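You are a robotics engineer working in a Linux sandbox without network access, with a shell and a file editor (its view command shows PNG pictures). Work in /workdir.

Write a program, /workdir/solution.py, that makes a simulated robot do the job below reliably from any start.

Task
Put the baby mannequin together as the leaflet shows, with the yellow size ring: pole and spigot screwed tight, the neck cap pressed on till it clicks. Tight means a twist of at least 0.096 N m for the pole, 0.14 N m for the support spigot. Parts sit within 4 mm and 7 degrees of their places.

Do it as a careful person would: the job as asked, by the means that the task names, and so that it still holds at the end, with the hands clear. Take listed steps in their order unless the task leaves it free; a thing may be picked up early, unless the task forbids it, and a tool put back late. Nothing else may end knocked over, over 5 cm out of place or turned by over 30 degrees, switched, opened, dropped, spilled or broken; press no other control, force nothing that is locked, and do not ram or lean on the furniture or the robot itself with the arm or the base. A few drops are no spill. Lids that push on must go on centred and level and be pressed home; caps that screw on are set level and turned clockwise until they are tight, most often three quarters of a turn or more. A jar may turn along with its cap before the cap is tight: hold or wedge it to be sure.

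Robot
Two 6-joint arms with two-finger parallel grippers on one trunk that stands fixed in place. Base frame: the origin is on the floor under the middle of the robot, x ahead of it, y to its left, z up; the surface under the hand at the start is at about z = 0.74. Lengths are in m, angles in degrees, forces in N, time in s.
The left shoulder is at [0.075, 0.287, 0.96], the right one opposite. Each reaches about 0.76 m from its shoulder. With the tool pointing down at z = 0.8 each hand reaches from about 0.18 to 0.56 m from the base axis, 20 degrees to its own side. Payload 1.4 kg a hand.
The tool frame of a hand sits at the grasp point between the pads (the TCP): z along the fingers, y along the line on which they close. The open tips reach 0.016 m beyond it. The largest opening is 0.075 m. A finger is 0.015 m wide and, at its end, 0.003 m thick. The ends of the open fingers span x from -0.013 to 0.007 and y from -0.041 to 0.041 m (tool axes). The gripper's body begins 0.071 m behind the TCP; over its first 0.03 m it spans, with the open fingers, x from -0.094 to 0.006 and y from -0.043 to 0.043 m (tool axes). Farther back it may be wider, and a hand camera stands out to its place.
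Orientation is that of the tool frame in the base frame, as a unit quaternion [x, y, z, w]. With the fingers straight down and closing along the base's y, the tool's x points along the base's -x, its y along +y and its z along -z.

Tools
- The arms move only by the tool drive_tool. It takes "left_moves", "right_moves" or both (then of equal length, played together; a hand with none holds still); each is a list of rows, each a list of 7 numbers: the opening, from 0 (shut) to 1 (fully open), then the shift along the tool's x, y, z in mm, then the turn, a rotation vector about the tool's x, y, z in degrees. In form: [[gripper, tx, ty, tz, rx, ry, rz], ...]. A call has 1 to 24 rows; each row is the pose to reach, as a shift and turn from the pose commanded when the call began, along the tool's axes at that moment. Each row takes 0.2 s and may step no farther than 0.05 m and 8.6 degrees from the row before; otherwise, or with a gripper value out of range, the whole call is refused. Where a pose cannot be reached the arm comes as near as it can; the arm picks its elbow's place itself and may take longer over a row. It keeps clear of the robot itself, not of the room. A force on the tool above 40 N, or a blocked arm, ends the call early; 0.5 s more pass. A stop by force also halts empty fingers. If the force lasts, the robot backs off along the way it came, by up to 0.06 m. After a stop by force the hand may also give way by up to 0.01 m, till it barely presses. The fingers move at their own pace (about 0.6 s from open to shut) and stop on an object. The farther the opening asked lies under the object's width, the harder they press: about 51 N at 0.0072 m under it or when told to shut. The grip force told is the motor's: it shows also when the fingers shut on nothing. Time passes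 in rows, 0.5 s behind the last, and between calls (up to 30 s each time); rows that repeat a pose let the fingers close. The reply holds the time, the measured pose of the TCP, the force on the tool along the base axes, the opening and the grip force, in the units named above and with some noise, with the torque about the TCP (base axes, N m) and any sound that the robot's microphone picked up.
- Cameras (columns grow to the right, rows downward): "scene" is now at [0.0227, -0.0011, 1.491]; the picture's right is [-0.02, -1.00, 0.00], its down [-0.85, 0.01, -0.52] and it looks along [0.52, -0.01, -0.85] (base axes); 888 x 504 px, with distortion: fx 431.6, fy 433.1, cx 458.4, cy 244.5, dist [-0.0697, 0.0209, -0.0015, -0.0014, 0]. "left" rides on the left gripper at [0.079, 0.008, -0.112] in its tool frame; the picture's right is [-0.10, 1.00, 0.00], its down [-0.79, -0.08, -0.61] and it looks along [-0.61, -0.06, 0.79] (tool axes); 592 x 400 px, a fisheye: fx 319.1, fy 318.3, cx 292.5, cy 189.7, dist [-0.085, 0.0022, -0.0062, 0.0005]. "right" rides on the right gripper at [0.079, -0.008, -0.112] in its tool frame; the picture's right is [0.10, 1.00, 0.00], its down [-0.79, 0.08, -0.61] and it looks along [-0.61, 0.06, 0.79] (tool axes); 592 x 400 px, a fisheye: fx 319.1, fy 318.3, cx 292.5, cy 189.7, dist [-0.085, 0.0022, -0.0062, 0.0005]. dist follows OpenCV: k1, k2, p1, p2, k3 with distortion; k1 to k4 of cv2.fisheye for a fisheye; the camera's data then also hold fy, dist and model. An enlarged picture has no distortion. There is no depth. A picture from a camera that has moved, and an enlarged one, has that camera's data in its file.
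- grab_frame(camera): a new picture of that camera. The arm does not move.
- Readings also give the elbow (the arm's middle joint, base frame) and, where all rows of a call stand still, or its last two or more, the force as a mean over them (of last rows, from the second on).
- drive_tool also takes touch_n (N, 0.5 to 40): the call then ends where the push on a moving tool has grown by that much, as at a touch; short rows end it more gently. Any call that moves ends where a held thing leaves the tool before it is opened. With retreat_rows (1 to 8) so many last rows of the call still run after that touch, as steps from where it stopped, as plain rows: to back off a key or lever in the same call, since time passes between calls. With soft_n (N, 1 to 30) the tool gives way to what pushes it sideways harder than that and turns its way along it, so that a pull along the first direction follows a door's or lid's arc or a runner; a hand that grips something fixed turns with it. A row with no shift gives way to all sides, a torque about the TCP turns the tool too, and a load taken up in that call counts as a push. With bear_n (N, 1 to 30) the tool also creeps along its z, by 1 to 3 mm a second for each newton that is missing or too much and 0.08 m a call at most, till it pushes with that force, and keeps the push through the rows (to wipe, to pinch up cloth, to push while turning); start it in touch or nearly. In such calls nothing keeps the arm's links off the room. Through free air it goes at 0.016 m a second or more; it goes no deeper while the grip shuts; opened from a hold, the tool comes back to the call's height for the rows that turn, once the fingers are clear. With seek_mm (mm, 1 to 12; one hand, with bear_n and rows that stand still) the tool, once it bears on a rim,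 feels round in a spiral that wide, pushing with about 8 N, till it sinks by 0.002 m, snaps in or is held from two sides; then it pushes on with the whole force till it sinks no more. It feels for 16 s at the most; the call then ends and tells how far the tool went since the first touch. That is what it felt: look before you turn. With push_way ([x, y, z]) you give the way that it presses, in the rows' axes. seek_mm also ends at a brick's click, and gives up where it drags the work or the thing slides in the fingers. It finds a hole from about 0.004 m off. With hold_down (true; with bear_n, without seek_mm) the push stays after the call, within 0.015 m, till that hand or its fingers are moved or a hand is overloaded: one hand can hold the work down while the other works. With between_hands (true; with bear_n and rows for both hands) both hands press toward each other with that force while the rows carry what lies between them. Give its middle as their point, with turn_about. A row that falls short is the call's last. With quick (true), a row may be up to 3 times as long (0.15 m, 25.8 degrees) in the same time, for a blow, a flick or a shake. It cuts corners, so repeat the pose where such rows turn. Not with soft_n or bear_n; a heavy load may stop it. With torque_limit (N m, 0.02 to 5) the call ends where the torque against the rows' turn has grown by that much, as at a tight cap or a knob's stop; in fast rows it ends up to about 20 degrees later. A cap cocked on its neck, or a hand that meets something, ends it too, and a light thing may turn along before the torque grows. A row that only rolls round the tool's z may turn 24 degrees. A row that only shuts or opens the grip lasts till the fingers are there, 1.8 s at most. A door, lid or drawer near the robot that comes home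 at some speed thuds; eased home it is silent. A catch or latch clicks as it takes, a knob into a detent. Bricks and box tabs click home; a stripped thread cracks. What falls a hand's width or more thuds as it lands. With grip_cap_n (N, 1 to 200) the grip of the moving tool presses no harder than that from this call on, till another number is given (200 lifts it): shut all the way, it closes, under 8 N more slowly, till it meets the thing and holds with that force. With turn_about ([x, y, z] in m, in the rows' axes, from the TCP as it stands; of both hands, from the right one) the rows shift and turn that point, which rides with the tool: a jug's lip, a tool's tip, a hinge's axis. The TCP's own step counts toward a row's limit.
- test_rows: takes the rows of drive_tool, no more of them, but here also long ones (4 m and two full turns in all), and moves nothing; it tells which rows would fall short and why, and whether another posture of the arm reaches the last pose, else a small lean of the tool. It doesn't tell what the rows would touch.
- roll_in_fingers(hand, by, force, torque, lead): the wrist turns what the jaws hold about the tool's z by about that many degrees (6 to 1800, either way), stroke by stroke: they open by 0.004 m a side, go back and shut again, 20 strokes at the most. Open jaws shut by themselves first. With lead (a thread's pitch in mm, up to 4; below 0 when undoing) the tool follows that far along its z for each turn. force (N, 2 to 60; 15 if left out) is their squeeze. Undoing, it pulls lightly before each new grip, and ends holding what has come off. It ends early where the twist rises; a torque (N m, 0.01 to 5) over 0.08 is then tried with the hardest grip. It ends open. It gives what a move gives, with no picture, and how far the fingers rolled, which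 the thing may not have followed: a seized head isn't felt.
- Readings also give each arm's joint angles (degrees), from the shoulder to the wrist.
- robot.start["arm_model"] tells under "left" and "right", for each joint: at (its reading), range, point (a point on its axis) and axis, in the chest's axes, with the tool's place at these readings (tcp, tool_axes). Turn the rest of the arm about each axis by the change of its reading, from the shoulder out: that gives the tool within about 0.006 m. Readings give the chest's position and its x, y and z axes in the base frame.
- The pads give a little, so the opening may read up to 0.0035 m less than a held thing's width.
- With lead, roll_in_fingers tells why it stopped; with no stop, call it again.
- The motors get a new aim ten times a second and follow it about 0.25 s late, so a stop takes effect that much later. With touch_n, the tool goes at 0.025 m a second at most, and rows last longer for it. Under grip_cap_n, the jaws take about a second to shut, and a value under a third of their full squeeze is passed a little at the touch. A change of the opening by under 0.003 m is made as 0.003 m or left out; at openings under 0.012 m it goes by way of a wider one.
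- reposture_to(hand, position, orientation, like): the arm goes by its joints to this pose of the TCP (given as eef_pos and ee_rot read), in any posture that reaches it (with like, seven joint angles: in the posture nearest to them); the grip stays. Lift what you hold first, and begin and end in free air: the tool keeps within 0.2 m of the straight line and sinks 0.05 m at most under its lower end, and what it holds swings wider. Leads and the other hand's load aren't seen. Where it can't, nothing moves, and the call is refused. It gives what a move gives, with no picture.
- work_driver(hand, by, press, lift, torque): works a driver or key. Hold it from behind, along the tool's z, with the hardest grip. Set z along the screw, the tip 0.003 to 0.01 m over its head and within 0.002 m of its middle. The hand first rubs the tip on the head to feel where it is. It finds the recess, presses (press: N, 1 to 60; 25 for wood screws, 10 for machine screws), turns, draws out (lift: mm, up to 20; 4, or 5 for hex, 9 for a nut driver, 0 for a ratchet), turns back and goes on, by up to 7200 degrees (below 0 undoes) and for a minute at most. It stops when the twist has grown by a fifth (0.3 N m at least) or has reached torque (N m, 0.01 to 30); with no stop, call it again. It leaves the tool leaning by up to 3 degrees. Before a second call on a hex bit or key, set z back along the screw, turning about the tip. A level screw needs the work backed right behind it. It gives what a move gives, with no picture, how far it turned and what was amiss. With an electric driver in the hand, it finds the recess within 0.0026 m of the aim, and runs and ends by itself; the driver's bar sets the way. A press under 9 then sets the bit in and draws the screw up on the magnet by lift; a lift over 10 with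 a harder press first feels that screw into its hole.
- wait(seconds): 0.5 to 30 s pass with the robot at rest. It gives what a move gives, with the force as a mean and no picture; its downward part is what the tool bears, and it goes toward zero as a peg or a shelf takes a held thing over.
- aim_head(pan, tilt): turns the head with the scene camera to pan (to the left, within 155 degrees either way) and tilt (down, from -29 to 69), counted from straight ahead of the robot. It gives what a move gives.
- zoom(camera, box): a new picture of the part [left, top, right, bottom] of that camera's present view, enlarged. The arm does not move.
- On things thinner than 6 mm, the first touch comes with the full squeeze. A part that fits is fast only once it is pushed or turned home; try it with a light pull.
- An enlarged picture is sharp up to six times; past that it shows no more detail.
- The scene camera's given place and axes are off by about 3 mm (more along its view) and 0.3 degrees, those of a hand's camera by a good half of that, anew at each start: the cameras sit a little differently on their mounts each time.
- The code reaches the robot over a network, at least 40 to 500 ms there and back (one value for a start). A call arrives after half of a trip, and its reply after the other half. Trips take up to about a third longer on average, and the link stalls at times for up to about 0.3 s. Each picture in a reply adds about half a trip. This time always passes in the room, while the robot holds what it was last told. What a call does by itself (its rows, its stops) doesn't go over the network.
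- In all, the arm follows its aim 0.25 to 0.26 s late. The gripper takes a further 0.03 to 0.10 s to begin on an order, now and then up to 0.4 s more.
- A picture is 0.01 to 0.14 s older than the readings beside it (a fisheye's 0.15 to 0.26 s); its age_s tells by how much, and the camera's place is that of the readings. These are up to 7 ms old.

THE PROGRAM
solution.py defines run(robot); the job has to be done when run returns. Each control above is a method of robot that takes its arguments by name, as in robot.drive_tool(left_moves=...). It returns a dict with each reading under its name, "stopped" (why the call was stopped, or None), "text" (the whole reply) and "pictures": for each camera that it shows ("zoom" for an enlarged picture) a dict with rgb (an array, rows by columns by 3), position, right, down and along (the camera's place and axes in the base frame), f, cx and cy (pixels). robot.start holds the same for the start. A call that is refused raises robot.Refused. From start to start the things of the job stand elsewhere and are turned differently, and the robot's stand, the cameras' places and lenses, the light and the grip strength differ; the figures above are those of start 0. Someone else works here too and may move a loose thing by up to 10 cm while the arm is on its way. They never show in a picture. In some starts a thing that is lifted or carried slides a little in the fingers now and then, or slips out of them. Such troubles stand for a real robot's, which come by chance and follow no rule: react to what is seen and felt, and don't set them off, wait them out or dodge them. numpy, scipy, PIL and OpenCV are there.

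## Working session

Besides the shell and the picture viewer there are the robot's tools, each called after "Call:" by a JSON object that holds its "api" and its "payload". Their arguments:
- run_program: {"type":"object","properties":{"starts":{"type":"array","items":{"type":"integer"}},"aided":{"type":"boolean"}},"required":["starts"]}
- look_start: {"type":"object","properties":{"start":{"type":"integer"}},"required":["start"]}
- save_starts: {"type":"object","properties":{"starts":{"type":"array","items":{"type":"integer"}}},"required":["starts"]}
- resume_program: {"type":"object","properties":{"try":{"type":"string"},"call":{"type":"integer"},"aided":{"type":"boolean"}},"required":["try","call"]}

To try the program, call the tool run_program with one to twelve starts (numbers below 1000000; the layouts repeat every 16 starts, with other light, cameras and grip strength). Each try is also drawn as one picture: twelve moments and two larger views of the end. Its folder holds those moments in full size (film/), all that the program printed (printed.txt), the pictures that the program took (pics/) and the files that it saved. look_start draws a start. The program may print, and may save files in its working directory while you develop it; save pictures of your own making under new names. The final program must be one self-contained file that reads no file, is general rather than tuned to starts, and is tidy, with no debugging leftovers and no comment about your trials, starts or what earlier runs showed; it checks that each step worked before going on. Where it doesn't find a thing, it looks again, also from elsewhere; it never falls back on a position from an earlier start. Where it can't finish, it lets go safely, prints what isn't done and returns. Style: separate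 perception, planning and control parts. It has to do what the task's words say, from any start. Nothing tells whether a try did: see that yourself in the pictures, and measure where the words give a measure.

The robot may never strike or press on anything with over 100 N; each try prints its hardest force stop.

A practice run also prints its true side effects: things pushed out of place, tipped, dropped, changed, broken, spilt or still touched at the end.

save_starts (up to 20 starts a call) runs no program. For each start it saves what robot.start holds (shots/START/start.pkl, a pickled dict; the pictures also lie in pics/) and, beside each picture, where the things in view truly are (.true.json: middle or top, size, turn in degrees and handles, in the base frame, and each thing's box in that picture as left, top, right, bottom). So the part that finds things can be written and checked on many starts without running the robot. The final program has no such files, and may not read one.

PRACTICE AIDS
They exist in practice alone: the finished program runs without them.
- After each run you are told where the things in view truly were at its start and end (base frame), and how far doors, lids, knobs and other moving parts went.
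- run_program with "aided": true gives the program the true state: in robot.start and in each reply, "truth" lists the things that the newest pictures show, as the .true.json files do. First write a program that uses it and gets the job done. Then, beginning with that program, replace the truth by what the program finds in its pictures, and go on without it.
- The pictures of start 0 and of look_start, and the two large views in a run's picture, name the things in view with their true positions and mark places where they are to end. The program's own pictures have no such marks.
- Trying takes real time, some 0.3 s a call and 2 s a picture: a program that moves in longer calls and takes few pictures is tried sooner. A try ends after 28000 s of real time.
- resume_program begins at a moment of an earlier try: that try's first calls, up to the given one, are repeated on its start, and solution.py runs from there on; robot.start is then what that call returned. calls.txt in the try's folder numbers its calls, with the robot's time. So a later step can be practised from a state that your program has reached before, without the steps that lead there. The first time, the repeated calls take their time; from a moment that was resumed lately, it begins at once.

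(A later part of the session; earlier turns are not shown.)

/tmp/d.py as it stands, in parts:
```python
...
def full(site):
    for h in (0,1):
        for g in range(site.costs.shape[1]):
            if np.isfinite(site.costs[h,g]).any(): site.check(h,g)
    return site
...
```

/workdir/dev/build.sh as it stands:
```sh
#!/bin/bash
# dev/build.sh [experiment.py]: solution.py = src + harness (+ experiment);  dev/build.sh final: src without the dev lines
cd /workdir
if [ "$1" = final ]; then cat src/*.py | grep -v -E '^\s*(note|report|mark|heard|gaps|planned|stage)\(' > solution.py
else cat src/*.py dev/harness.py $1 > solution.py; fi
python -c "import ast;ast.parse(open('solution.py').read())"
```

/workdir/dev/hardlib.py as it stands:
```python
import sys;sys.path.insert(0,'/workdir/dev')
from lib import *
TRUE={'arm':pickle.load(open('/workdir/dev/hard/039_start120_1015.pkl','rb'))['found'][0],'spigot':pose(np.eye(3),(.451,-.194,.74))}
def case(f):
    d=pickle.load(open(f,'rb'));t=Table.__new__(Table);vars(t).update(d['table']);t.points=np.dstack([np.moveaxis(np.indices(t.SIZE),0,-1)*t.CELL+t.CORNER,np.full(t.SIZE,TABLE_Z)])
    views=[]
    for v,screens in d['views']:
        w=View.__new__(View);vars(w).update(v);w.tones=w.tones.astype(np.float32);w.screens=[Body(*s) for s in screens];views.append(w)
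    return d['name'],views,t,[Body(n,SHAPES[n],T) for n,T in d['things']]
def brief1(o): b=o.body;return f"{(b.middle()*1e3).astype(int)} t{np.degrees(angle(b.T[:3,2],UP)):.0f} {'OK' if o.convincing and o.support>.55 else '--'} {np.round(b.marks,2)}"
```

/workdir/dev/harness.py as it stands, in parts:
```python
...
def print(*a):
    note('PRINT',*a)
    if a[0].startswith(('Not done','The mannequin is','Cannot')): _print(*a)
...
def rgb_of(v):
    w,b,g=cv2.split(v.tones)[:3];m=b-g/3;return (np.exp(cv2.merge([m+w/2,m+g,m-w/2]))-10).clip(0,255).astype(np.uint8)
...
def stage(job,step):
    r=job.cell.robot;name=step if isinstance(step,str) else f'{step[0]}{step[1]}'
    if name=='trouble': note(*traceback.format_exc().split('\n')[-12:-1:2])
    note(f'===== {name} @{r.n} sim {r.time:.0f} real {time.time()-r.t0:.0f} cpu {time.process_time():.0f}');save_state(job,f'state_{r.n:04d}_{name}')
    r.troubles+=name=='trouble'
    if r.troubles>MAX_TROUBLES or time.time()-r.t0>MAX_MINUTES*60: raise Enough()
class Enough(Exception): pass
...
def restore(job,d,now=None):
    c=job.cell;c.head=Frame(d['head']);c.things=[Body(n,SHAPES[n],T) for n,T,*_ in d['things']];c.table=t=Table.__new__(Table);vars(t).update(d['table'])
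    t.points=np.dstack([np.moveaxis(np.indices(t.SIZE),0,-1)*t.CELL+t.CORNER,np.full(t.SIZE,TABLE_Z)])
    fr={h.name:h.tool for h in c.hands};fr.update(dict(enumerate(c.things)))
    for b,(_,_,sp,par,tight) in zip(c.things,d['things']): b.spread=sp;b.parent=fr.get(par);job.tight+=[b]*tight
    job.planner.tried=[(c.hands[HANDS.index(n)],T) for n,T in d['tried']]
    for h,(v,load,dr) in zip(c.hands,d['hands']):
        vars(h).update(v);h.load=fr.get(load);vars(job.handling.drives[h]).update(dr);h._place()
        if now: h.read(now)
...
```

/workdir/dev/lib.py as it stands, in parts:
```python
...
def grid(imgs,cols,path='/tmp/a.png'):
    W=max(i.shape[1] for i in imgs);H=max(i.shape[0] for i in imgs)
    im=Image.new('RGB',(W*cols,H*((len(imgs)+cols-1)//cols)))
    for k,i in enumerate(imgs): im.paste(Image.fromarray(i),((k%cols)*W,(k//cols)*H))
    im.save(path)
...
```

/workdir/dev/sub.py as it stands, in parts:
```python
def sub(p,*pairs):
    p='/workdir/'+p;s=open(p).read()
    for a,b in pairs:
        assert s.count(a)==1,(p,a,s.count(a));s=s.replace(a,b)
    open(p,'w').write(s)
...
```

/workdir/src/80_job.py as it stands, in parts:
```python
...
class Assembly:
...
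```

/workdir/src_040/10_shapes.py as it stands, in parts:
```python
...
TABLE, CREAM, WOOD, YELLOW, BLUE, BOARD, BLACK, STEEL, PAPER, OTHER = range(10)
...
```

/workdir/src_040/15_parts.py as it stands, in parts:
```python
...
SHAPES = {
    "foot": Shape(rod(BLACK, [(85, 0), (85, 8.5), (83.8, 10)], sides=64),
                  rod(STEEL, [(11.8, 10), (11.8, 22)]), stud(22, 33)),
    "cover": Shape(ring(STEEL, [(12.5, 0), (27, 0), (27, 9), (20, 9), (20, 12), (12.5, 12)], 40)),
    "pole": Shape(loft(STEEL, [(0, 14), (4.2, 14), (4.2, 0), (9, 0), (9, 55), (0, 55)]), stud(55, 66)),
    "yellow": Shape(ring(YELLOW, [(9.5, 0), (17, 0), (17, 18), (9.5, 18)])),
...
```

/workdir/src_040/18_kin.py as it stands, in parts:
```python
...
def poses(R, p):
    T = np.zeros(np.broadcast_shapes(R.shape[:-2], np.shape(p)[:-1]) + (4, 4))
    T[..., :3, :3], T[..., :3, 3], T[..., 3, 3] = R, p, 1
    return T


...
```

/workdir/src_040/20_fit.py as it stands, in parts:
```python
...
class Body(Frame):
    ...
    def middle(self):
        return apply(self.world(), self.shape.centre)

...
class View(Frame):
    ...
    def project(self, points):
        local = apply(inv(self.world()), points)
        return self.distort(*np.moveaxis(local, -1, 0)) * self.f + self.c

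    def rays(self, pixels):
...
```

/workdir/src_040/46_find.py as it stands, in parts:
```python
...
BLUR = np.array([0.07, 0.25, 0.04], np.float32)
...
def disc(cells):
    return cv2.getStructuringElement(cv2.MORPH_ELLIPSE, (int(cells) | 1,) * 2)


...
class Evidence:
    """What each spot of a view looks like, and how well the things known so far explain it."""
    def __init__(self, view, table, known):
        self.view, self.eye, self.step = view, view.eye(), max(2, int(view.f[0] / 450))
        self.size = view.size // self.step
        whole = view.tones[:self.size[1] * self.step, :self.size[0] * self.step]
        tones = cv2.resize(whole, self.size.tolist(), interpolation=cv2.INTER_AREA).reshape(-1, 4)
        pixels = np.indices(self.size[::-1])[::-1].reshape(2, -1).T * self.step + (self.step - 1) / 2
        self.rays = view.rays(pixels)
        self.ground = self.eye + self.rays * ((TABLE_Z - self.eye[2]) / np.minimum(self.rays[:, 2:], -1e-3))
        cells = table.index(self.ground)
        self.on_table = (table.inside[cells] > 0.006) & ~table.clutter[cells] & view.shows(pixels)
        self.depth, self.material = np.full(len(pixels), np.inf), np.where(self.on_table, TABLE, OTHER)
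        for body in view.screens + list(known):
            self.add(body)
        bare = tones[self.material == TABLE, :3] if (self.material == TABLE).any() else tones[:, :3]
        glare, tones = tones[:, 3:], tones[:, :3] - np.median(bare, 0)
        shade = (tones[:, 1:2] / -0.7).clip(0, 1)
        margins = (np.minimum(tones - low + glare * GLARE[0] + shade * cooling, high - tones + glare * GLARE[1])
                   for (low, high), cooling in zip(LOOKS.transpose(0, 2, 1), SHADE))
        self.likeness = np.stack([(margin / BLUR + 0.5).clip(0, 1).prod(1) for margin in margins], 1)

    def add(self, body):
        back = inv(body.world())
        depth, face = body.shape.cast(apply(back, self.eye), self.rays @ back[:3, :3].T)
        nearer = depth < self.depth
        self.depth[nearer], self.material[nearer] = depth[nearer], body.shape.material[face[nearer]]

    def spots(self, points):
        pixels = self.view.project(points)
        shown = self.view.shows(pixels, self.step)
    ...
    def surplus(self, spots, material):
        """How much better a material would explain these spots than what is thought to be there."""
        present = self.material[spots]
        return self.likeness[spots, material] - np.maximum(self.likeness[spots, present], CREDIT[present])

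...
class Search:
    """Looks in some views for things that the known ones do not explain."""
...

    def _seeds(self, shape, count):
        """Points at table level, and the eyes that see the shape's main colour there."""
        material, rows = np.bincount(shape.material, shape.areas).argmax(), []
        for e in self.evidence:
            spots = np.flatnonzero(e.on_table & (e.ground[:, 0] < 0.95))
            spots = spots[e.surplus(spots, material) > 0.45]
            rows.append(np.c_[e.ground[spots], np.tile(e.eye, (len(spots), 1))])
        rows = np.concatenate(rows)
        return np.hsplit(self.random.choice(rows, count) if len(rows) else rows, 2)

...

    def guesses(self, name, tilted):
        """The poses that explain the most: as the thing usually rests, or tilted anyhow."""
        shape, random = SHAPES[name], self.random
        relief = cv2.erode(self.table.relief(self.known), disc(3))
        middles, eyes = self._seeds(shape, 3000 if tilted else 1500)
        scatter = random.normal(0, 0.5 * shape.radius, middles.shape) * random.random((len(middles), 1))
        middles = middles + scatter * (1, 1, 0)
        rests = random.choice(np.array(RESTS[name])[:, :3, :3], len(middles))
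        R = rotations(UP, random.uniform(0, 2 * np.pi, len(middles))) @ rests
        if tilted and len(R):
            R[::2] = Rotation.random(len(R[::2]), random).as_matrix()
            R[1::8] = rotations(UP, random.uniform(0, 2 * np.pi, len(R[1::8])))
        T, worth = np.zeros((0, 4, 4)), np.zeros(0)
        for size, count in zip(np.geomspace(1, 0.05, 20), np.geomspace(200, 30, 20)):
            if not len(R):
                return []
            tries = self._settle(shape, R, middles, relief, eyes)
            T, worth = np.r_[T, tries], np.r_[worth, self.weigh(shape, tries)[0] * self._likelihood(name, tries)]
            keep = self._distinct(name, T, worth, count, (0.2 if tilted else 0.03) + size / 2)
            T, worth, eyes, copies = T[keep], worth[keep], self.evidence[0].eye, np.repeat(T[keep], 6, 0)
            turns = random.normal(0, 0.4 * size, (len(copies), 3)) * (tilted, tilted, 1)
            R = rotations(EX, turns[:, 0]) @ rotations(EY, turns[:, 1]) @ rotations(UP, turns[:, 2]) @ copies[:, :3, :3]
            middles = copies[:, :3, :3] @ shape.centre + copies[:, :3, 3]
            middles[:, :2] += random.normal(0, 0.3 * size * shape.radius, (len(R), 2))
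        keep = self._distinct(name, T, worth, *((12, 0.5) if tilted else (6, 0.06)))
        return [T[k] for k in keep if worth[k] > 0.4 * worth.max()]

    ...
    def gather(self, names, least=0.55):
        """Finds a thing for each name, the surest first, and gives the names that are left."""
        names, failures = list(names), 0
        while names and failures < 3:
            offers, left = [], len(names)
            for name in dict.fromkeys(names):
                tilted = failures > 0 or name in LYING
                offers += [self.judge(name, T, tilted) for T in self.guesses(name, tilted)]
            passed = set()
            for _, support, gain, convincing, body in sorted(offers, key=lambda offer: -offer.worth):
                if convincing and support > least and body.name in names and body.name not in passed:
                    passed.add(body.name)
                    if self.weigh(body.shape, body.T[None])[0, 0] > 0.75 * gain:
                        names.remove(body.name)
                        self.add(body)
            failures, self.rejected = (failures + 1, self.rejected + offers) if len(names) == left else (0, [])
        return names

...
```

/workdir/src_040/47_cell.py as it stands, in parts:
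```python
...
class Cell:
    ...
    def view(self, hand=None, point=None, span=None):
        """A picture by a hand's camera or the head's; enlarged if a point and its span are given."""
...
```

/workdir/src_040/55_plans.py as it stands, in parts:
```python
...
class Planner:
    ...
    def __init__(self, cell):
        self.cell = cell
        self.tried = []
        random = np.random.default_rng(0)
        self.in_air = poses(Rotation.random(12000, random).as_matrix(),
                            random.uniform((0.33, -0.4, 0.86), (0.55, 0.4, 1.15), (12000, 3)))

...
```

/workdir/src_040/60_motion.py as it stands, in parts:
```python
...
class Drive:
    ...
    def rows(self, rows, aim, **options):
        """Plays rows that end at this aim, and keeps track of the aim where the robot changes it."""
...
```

```bash
cd /workdir; grep -n -B12 -A22 'found no way to handle the arm' runs/042_start134/out.txt | cut -c1-220
```

```text
187-set aside arm
188-plan arm @481 cpu224 inf [] False False
189-    @485 look all 0.73 l0.8
190-  reconsider [0.0, -0.0, 0.0, 0.0, 0.0, 0.0, 0.0, 0.0, 0.0, 0.0, 0.0, 0.0, 0.0, 0.0] 0.55 [0.0] <arm [ 687 -122  763] y-123 t91 err [-1.7  5.7  1.4] t93> <arm [ 687 -122  763] y-123 t91 err [-1.1  4.9  1.4] t92>
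191-    @486 look all 0.69 l0.0 arm [0.39, 0.78] n29 d1.4/1.1 <arm [ 687 -122  763] y-123 t91 err [-1.6  5.4  0.6] t92>
192-    @489 look all 0.70 l1.0 arm [0.4, 0.72] n26 d0.7/0.3 <arm [ 687 -122  763] y-123 t91 err [-1.7  5.6  0.7] t92>
193-  trimmed [  3.17   1.    -1.14 -13.15 -11.23   2.63]
194-  width 52.2 53.85
195-    @502 look all 0.53 l2.6 arm [0.57, 0.57] n32 d0.8/3.0 <arm [ 685 -118  793] y-123 t90 err [-3.6  6.3  1.7] t90>
196-    @502 look* all 0.54 l2.6 arm [0.6, 0.6] n33 d1.4/4.4 <arm [ 685 -118  793] y-123 t90 err [-3.5  6.2  1.8] t91>
197-    @502 look* all 0.53 l2.2 arm [0.59, 0.47] n33 d2.5/2.2 <arm [ 685 -118  793] y-123 t90 err [-5.1  2.3  6.5] t97>
198-plan arm @502 cpu266 inf [] False False
199:PRINT The hip: found no way to handle the arm.
200:    self.clear_the_way()   File "solution.py", line 3146, in clear_the_way     ~~~~~~~~~~~~~~~~~~~~~~~^^^^^^     self.put_down(*self.fetch(body, handy or places, exact=False, depth=depth))   File "solution.py", line 
201-===== trouble @502 sim 844 real 1933 cpu 266
202-    @505 look all 0.54 l0.4 arm [0.58, 0.55] n31 d0.9/2.3 <arm [ 683 -117  788] y-123 t89 err [-3.4  6.7  1.8] t89>
203-    @505 look* all 0.54 l0.4 arm [0.56, 0.6] n32 d1.4/1.4 <arm [ 683 -117  788] y-123 t89 err [-4.   7.2  2.3] t90>
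204-    @505 look* all 0.53 l0.5 arm [0.65, 0.24] n27 d0.3/2.5 <arm [ 683 -117  788] y-123 t89 err [-3.1  5.3  0.9] t88>
205-  put down [-2.7   0.6  -0.37 12.94  3.79 -3.86]
206-    @514 look DENIED all 0.17 arm [0.17] n7 d0.8/0.7 <arm [ 349 -167  763] y-145 t99 err [13.7  7.9  1.9] t88>
207-    @514 look* DENIED all 0.27 arm [0.27] n11 d2.1/0.4 <arm [ 349 -167  763] y-145 t99 err [12.8 47.8 23.8] t88>
208-    @514 look* all 0.36 arm [0.36] n14 d2.2/3.2 <arm [ 349 -167  763] y-145 t99 err [-4.1 38.  30.4] t87>
209-===== hip1 @516 sim 885 real 2011 cpu 277
210-    @521 look DENIED all 0.02 arm [0.02] n2 d3.3/2.5 <arm [ 349 -167  763] y-145 t99 err [12.7  8.2  1.8] t88>
211-    @521 look* DENIED all 0.20 arm [0.2] n16 d10.1/5.7 <arm [ 349 -167  763] y-145 t99 err [ 2.1  6.4 -2.9] t83>
212-    @534 look DENIED all 0.01 arm [0.01] n1 d3.3/2.3 <arm [ 349 -167  763] y-145 t99 err [12.4  7.8  1.8] t89>
213-    @534 look* DENIED all 0.12 arm [0.12] n9 d10.2/8.3 <arm [ 349 -167  763] y-145 t99 err [ 3.   6.  -3.1] t80>
214-stray <arm [ 349 -167  763] y-145 t99 err [13.7  7.9  2.3] t88>
215-  seek 1 ['<arm [ 349 -167  763] y-145 t99 err [-3.4  4.4  1.8] t98>']
216-plan hip @534 cpu281 0.26 ['l w50 t25'] True [389 167 797]
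217-    @537 look all 0.75 l1.3 hip [0.75, 0.74] n222 d0.3/0.1 <hip [389 368 807] y-87 t0 err [-3.4  5.6  0.6] t0>
218-    @540 look all 0.74 l0.2 hip [0.73, 0.72] n204 d0.1/0.0 <hip [389 368 807] y-87 t0 err [-3.4  5.6  0.7] t0>
219-  trimmed [-0.54 -0.07  0.09  2.57  1.86 -1.23]
220-  width 49.8 50.0
221-    @546 look all 0.74 l0.5 hip [0.74, 0.72] n181 d0.9/0.4 <hip [389 367 849] y-87 t0 err [-4.   6.   1.6] t0>
222-plan hip @546 cpu284 0.07 ['l w52 t25'] True [389 167 797]
```

```bash
cd /workdir; export OMP_NUM_THREADS=1 OPENBLAS_NUM_THREADS=1; grep -n 'default_rng' src/*.py | cut -c1-160; cat dev/surveys.py; sed -n 1,40p src/10_shapes.py; ls dev/*.py
```

```text
src/46_find.py:151:        self.random, self.rejected = np.random.default_rng(len(views)), []
src/50_room.py:64:        self.room, self.hand, self.random = room, room.hand, np.random.default_rng(0)
src/55_plans.py:83:        random, grasps = np.random.default_rng(len(tried)), GRASPS[body.name]
src/55_plans.py:205:        random = np.random.default_rng(0)
src/55_plans.py:466:        random, offers = np.random.default_rng(len(views)), []
# replays the surveys of runs with the present src; prints what is missing or wrong
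import sys;sys.path.insert(0,'/workdir/dev')
import replay as R
from replay import *
import lib
lib.note=lambda *a:None
for D in sys.argv[1:]:
    job=replay(os.path.basename(D));c=job.cell;t0=time.time();tr=[t for t in c.robot.start['truth'] if t['name'] in NAMES];first=[]
    old=c.seek
    def seek(v):
        r=old(v);first.append(list(c.things));return r
    c.seek=seek;end='ok'
    try: job.survey()
    except Diverged as e: end=f'div{e}'
    def bad(things,lim):
        out=[]
        for b in things:
            e=err(b,tr);nums=[abs(float(x)) for x in __import__('re').findall(r'-?\d+',e)]
            if nums and (nums[0]>lim or nums[1]>lim/2 or nums[2]>lim) or not nums and b.name not in('leaflet','holder'): out.append(f'{b.name} {e} {(b.middle()*1e3).astype(int)} {np.round(b.marks,2)}')
        return out
    print(os.path.basename(D),end,len(first),'miss1',list((Counter(c.LARGE+c.SMALL)-Counter(b.name for b in first[0])).elements()),'bad1',bad(first[0],30),'MISS',c.missing(),'BAD',bad(c.things,12),round(time.time()-t0),flush=True)


# ======================================================================================
# Shapes of the things (all measures in mm)
# ======================================================================================

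TABLE, CREAM, WOOD, YELLOW, BLUE, BOARD, BLACK, STEEL, PAPER, OTHER = range(10)


def loft(material, sections, sides=32, power=2.0, at=np.eye(4)):
    """A solid through sections (radius, z) or (half length, half width, z), from below."""
    t = np.arange(sides) * 2 * np.pi / sides
    x, y = (np.sign(c) * np.abs(c) ** (2 / power) for c in (np.cos(t), np.sin(t)))
    rings = [np.c_[s[0] * x, s[-2] * y, np.full(sides, s[-1])] for s in sections]
    return material, apply(at, np.array(rings) * MM)


def rod(material, sections, **more):
    """A loft that is closed at both ends."""
    return loft(material, [(0, sections[0][-1]), *sections, (0, sections[-1][-1])], **more)


def block(material, sections, x=0.0, y=0.0, at=np.eye(4)):
    """A solid through rectangular sections (half length, half width, z) round (x, y)."""
    sections = [(0, 0, sections[0][2]), *sections, (0, 0, sections[-1][2])]
    corners = ((1, 1), (-1, 1), (-1, -1), (1, -1))
    rings = [[(x + i * a, y + j * b, z) for i, j in corners] for a, b, z in sections]
    return material, apply(at, np.array(rings) * MM)


def box(material, xs, ys, zs, at=np.eye(4)):
    a, b = (xs[1] - xs[0]) / 2, (ys[1] - ys[0]) / 2
    return block(material, [(a, b, z) for z in zs], np.mean(xs), np.mean(ys), at)


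class Shape:
    """A mesh of four-sided faces that knows its outline from any viewpoint."""

    def __init__(self, *solids):
        quads, materials, owners, edges, pairs = [], [], [], [], []
dev/aim.py
dev/armyaw.py
dev/brute.py
dev/chain.py
dev/dry.py
dev/errfit.py
dev/flipeval.py
dev/grabcase.py
dev/hardlib.py
dev/harness.py
dev/harvest.py
dev/heldeval.py
dev/kin0.py
dev/lib.py
dev/lint.py
dev/mkknown.py
dev/mont.py
dev/mstest.py
dev/odd.py
dev/oor.py
dev/relerr.py
dev/replay.py
dev/rt.py
dev/sagstat.py
dev/shapecal.py
dev/shapefit.py
dev/showlog.py
dev/slideeval.py
dev/sub.py
dev/surveys.py
dev/top.py
dev/track.py
dev/weights.py
dev/world010.py
```

```bash
cd /workdir; export OMP_NUM_THREADS=1 OPENBLAS_NUM_THREADS=1; cp -r src src_042; cat > /tmp/e.py <<'E'
import sys
sys.path.insert(0,'dev')
from sub import sub
sub('src/46_find.py',
("""        self.depth, self.material = np.full(len(pixels), np.inf), np.where(self.on_table, TABLE, OTHER)
""","""        self.depth, self.material = np.full(len(pixels), np.inf), np.where(self.on_table, TABLE, OTHER)
        self.on_top = np.zeros(len(pixels), bool)
"""),
("""        self.likeness = np.stack([(margin / BLUR + 0.5).clip(0, 1).prod(1) for margin in margins], 1)

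""","""        self.likeness = np.stack([(margin / BLUR + 0.5).clip(0, 1).prod(1) for margin in margins], 1)
        self.material[self.ruffled(tones[:, 1])] = TABLE

    def ruffled(self, brightness):
        \"\"\"The spots where a level black face does not look smooth: dark things on it show by nothing else.\"\"\"
        faces = (self.on_top & (self.material == BLACK)).astype(np.uint8).reshape(self.size[::-1])
        steps = cv2.morphologyEx(brightness.reshape(faces.shape), cv2.MORPH_GRADIENT, disc(5))
        return (cv2.erode(faces, disc(7)) * steps > 0.3).ravel()

"""),
("""        self.depth[nearer], self.material[nearer] = depth[nearer], body.shape.material[face[nearer]]
""","""        self.depth[nearer], self.material[nearer] = depth[nearer], body.shape.material[face[nearer]]
        self.on_top[nearer] = (body.shape.normals[face[nearer]] @ back[:3, 2] > 0.95) & (body not in self.view.screens)
"""),
("""    def _seeds(self, shape, count):
        \"\"\"Points at table level, and the eyes that see the shape's main colour there.\"\"\"
""","""    def _seeds(self, shape, count, perched):
        \"\"\"Points at table level or on top of things, and the eyes that see the shape's main colour there.\"\"\"
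"""),
("""            spots = np.flatnonzero(e.on_table & (e.ground[:, 0] < 0.95))
            spots = spots[e.surplus(spots, material) > 0.45]
            rows.append(np.c_[e.ground[spots], np.tile(e.eye, (len(spots), 1))])
""","""            spots = np.flatnonzero(e.on_top if perched else e.on_table & (e.ground[:, 0] < 0.95))
            spots = spots[e.surplus(spots, material) > 0.45]
            points = e.eye + e.rays[spots] * e.depth[spots, None] if perched else e.ground[spots]
            rows.append(np.c_[points, np.tile(e.eye, (len(spots), 1))])
"""),
("""    def guesses(self, name, tilted):
        \"\"\"The poses that explain the most: as the thing usually rests, or tilted anyhow.\"\"\"
        shape, random = SHAPES[name], self.random
        relief = cv2.erode(self.table.relief(self.known), disc(3))
        middles, eyes = self._seeds(shape, 3000 if tilted else 1500)
""","""    def guesses(self, name, tilted, perched=False):
        \"\"\"The poses that explain the most: as the thing usually rests or tilted anyhow, low or perched on another.\"\"\"
        shape, random = SHAPES[name], self.random
        relief = cv2.erode(self.table.relief(self.known, 1.0 if perched else 0.02), disc(3))
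        middles, eyes = self._seeds(shape, 3000 if tilted else 1500, perched)
"""),
("while names and failures < 3:","while names and failures < 4:"),
("for T in self.guesses(name, tilted)]","for T in self.guesses(name, tilted, failures == 3)]"))
sub('src/55_plans.py',
("""        self.tried = []
        random = np.random.default_rng(0)
        self.in_air = poses(Rotation.random(12000, random).as_matrix(),
                            random.uniform(""","""        self.tried, self.random = [], np.random.default_rng(0)
        self.in_air = poses(Rotation.random(12000, self.random).as_matrix(),
                            self.random.uniform("""),
("random, offers = np.random.default_rng(len(views)), []","random, offers = self.random, []"))
sub('dev/harness.py',
("    r.troubles+=name=='trouble'\n","    r.troubles+=name=='trouble';job.planner.random=np.random.default_rng(r.n)\n"),
("    job.planner.tried=[(c.hands","    job.planner.random=np.random.default_rng(d['n']);job.planner.tried=[(c.hands"))
E
python /tmp/e.py; cat > /tmp/t2.py <<'E'
import sys;sys.path.insert(0,'/workdir/dev')
from hardlib import *
for f in sorted(glob.glob('/workdir/dev/hard/*.pkl')):
    name,views,table,things=case(f)
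    for k in sorted({1,2,4,len(views)}):
        if k>len(views): continue
        t0=time.time();s=Search(views[:k],table,things);left=s.gather([name])
        print(os.path.basename(f),k,'FOUND '+str((s.known[-1].middle()*1e3).astype(int))+str(np.round(s.known[-1].marks,2)) if not left else 'no '+brief1(max(s.rejected,key=lambda o:o.support)),round(time.time()-t0,1),flush=True)
name,views,table,things=case('/workdir/dev/hard/042_start133_404.pkl');imgs=[]
for v in (views[0],views[1],views[3],views[7]):
    e=Evidence(v,table,things);img=rgb_of(v);m=cv2.resize(((e.material==TABLE)&e.on_top).reshape(e.size[::-1]).astype(np.uint8),None,fx=e.step,fy=e.step,interpolation=0)
    img[:m.shape[0],:m.shape[1]][m>0]=(255,0,255)
    if img.shape[1]>900: img=cv2.getRectSubPix(img,(900,400),tuple(map(float,v.project(np.array([.5,0,.75])))))
    imgs.append(img)
grid(imgs,2)
E
python /tmp/t2.py
```

```text
039_start117_412.pkl 1 FOUND [ 450 -193  769][0.68 0.4  0.85] 2.3
039_start117_412.pkl 2 FOUND [ 449 -193  769][0.81 0.3  1.1 ] 3.5
039_start117_412.pkl 4 FOUND [ 450 -193  767][0.8  0.29 1.12] 3.9
039_start117_412.pkl 7 FOUND [ 450 -193  767][0.77 0.27 1.17] 5.5
039_start117_456.pkl 1 FOUND [ 449 -193  768][0.84 0.35 0.91] 1.7
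039_start117_456.pkl 2 FOUND [ 449 -193  768][0.82 0.38 0.91] 1.4
039_start117_456.pkl 4 FOUND [ 450 -193  767][0.79 0.37 1.12] 2.3
039_start117_456.pkl 7 FOUND [ 450 -193  767][0.77 0.21 2.77] 5.6
039_start120_1015.pkl 1 no [ 738 -283  776] t88 -- [0.66 0.76 0.32] 2.1
039_start120_1015.pkl 2 no [ 695 -267  812] t5 -- [0.61 0.34 1.25] 2.7
039_start120_1015.pkl 4 no [ 695 -267  811] t4 -- [0.6  0.42 1.64] 7.0
039_start120_1015.pkl 7 FOUND [ 694 -267  813][0.63 0.69 3.18] 5.4
039_start120_900.pkl 1 no [ 695 -267  812] t4 -- [0.75 0.56 0.31] 2.9
039_start120_900.pkl 2 no [ 694 -266  813] t6 -- [0.61 0.4  1.2 ] 3.5
039_start120_900.pkl 4 no [ 694 -266  812] t4 -- [0.62 0.46 1.67] 6.9
039_start120_900.pkl 7 FOUND [ 694 -266  812][0.65 0.48 2.34] 4.5
039_start120_943.pkl 1 no [ 737 -283  775] t86 -- [0.71 0.65 0.36] 3.0
039_start120_943.pkl 2 no [ 695 -267  812] t5 -- [0.59 0.32 1.23] 3.5
039_start120_943.pkl 4 no [ 694 -267  813] t7 -- [0.63 0.52 1.65] 6.7
039_start120_943.pkl 7 FOUND [ 694 -267  812][0.65 0.56 2.62] 4.5
042_start133_404.pkl 1 FOUND [412  61 763][0.6  0.7  1.09] 1.2
042_start133_404.pkl 2 FOUND [412  62 762][0.59 0.77 1.09] 1.8
042_start133_404.pkl 4 FOUND [412  61 763][0.82 0.68 1.1 ] 3.0
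042_start133_404.pkl 8 FOUND [413  61 761][0.8  0.38 2.33] 8.7
```

View /tmp/a.png

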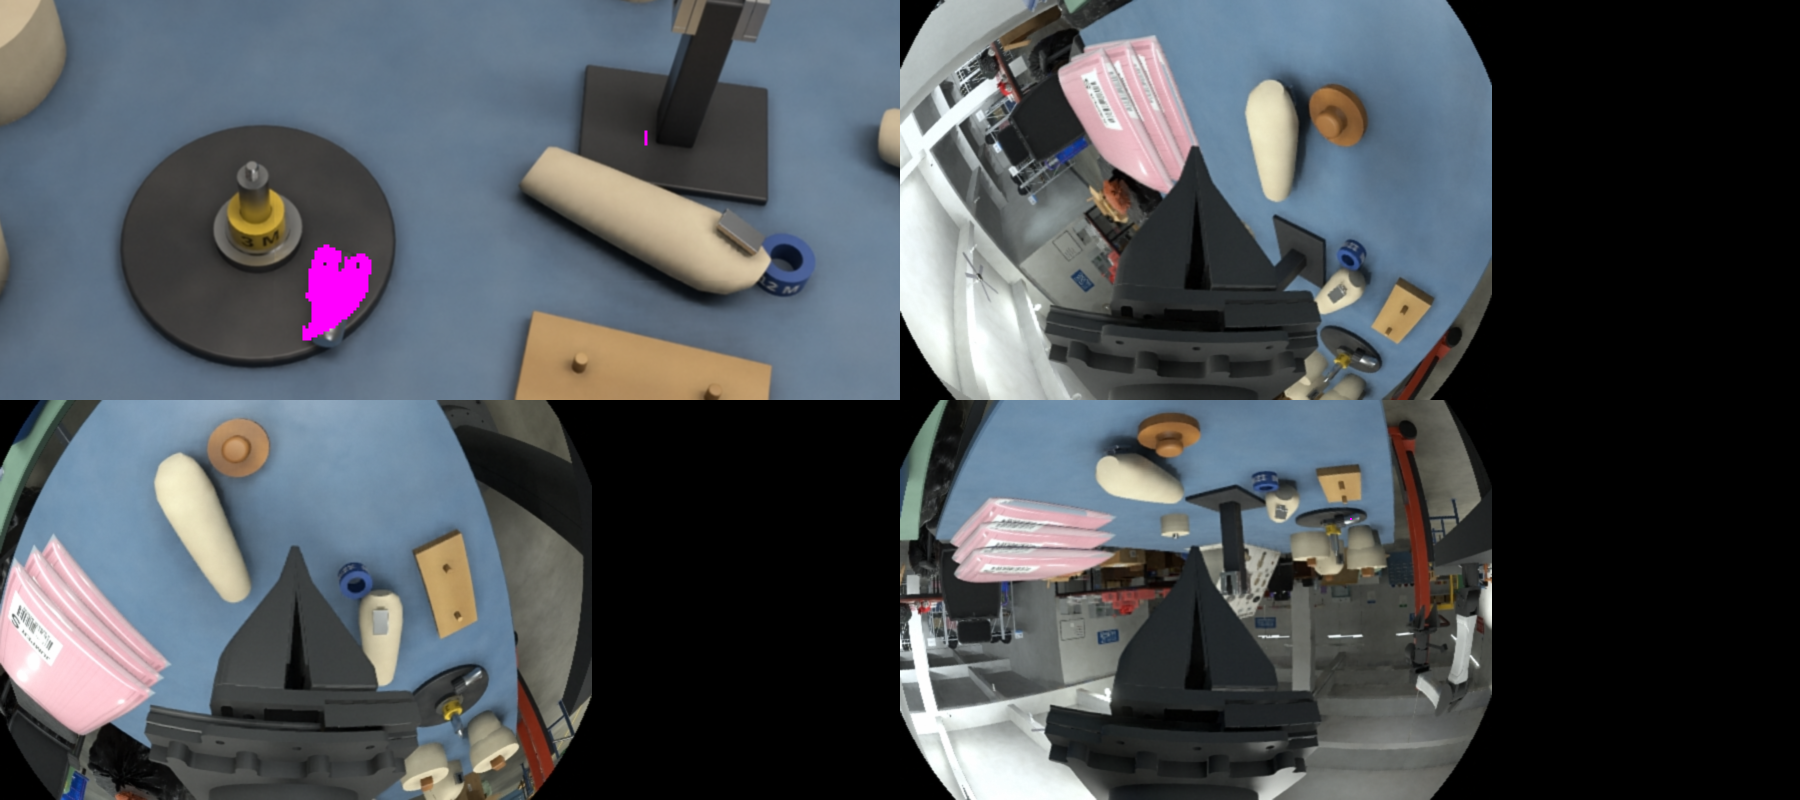

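```bash
cd /workdir; export OMP_NUM_THREADS=1 OPENBLAS_NUM_THREADS=1; (python dev/surveys.py runs/042_start* runs/036_start10[0-4] > /tmp/s1.txt 2>&1 &); (python dev/surveys.py runs/039_start* runs/036_start10[5-9] > /tmp/s2.txt 2>&1 &); sed -n '404p;403p;405p' runs/042_start133/calls.txt; ls exp | tail -30; cat > exp/res133.py <<'E'
RESUME='/workdir/runs/042_start133/state_0404_spigot1.pkl'
Assembly.STEPS=Assembly.STEPS[:4]
E
dev/build.sh exp/res133.py
```

```text
403 637.5 s drive_tool
404 640.1 s drive_tool
405 640.1 s grab_frame
e1.py
e30.py
flip.py
smoke.py
```

Call:
{"api": "resume_program", "payload": {"try": "042_start133", "call": 404, "aided": true}}

```text
start 133: the program ran to its end; ended at 941 s after 204 calls; force stops 0; side effects: none; picture: runs/043_start133/film.png
truly, at the start (base frame, m): mannequin foot middle [0.5, 0.12, 0.756], turned -90.0 degrees; cover ring middle [0.354, 0.022, 0.746], turned 27.0 degrees; yellow size ring middle [0.683, 0.089, 0.749], turned -60.0 degrees; hip piece middle [0.4, 0.34, 0.807], turned -80.0 degrees; waist piece middle [0.575, 0.347, 0.787], turned -104.0 degrees; chest piece middle [0.566, 0.549, 0.809], turned 45.0 degrees; neck piece middle [0.709, -0.109, 0.761], turned 80.0 degrees; mannequin arm middle [0.558, -0.339, 0.762], turned 72.0 degrees; mannequin arm middle [0.492, -0.115, 0.763], turned 109.0 degrees; pole middle [0.412, -0.167, 0.761], turned -152.0 degrees; support spigot middle [0.613, -0.022, 0.752], turned -14.0 degrees; neck cap middle [0.488, -0.379, 0.753], turned 115.0 degrees; blue size ring middle [0.478, -0.201, 0.749], turned -101.0 degrees; peg board middle [0.39, -0.118, 0.752], turned -96.0 degrees; arm holder middle [0.571, -0.136, 0.817], turned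 -92.0 degrees; returns tray middle [0.54, -0.73, 0.775], turned -86.0 degrees
truly, at the end (base frame, m): mannequin foot middle [0.444, 0.125, 0.756], turned 180.0 degrees; cover ring middle [0.443, 0.125, 0.756], turned -34.0 degrees; yellow size ring middle [0.444, 0.125, 0.771], turned -159.0 degrees; hip piece middle [0.4, 0.34, 0.807], turned -80.0 degrees; waist piece middle [0.575, 0.347, 0.787], turned -104.0 degrees; chest piece middle [0.566, 0.549, 0.809], turned 45.0 degrees; neck piece middle [0.709, -0.109, 0.761], turned 80.0 degrees; mannequin arm middle [0.558, -0.339, 0.762], turned 72.0 degrees; mannequin arm middle [0.492, -0.115, 0.763], turned 109.0 degrees; pole middle [0.444, 0.125, 0.795], turned 102.0 degrees; support spigot middle [0.444, 0.125, 0.844], turned -69.0 degrees; neck cap middle [0.488, -0.379, 0.753], turned 115.0 degrees
The mannequin is put together.
```

```bash
cd /workdir; cat /tmp/s1.txt | tail -60; echo ------; cat /tmp/s2.txt | tail -60; ps aux | grep python | head
```

```text
042_start130 ok 2 miss1 [] bad1 [] MISS [] BAD [] 38
042_start132 ok 2 miss1 [] bad1 [] MISS [] BAD [] 37
042_start133 ok 2 miss1 [] bad1 [] MISS [] BAD [] 46
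042_start134 ok 2 miss1 [] bad1 ['arm e8,3 t-35 y68 [ 599 -340  765] [0.63 0.78 1.1 ]'] MISS [] BAD [] 40
042_start135 ok 2 miss1 [] bad1 [] MISS [] BAD ['pole e14,0 t1 [399 199 749] [0.68 0.37 5.12]'] 46
042_start136 ok 2 miss1 ['arm'] bad1 ['pole e27,23 t72 [ 491 -100  772] [0.59 0.38 0.93]'] MISS [] BAD [] 43
042_start137 ok 2 miss1 [] bad1 [] MISS [] BAD [] 41
042_start138 ok 2 miss1 ['spigot'] bad1 ['pole e219,10 t29 [ 537 -307  758] [0.56 0.7  0.97]'] MISS [] BAD [] 45
042_start139 ok 2 miss1 ['pole'] bad1 [] MISS [] BAD ['pole - [ 674 -263  749] [0.62 0.3  3.67]'] 56
042_start140 ok 2 miss1 [] bad1 [] MISS [] BAD ['pole e5,6 t16 [ 503 -196  754] [0.62 0.51 3.17]'] 51
036_start101 ok 2 miss1 ['spigot'] bad1 ['pole e250,-11 t3 [618 -26 750] [0.72 0.62 1.11]'] MISS [] BAD [] 42
036_start102 ok 2 miss1 [] bad1 [] MISS [] BAD [] 40
036_start103 ok 2 miss1 [] bad1 [] MISS [] BAD [] 41
036_start104 ok 2 miss1 ['arm'] bad1 [] MISS [] BAD [] 37
------
039_start112 ok 2 miss1 [] bad1 [] MISS [] BAD [] 37
039_start113 ok 2 miss1 [] bad1 ['arm e8,3 t39 y13 [ 625 -102  774] [0.65 0.94 0.6 ]'] MISS [] BAD ['pole e7,5 t13 [411  30 753] [0.58 0.69 7.17]'] 37
039_start114 ok 2 miss1 [] bad1 [] MISS [] BAD [] 40
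039_start115 ok 2 miss1 [] bad1 [] MISS [] BAD [] 41
039_start116 ok 2 miss1 [] bad1 [] MISS [] BAD [] 41
039_start117 ok 2 miss1 [] bad1 [] MISS [] BAD [] 42
039_start118 ok 2 miss1 [] bad1 [] MISS [] BAD [] 41
039_start119 ok 2 miss1 [] bad1 [] MISS [] BAD [] 43
039_start120 ok 2 miss1 ['arm'] bad1 [] MISS [] BAD [] 40
039_start121 ok 2 miss1 [] bad1 [] MISS [] BAD [] 38
036_start106 ok 2 miss1 [] bad1 [] MISS [] BAD [] 41
036_start107 ok 2 miss1 ['pole'] bad1 [] MISS [] BAD ['pole e13,1 t2 [ 671 -264  749] [0.63 0.32 3.62]'] 46
036_start108 ok 2 miss1 ['pole'] bad1 [] MISS [] BAD ['pole e6,5 t13 [ 501 -202  754] [0.66 0.35 3.38]'] 54
036_start109 ok 2 miss1 [] bad1 [] MISS [] BAD [] 38
agent    17266  0.0  0.0   4320  2688 ?        S    00:19   0:00 grep python
```

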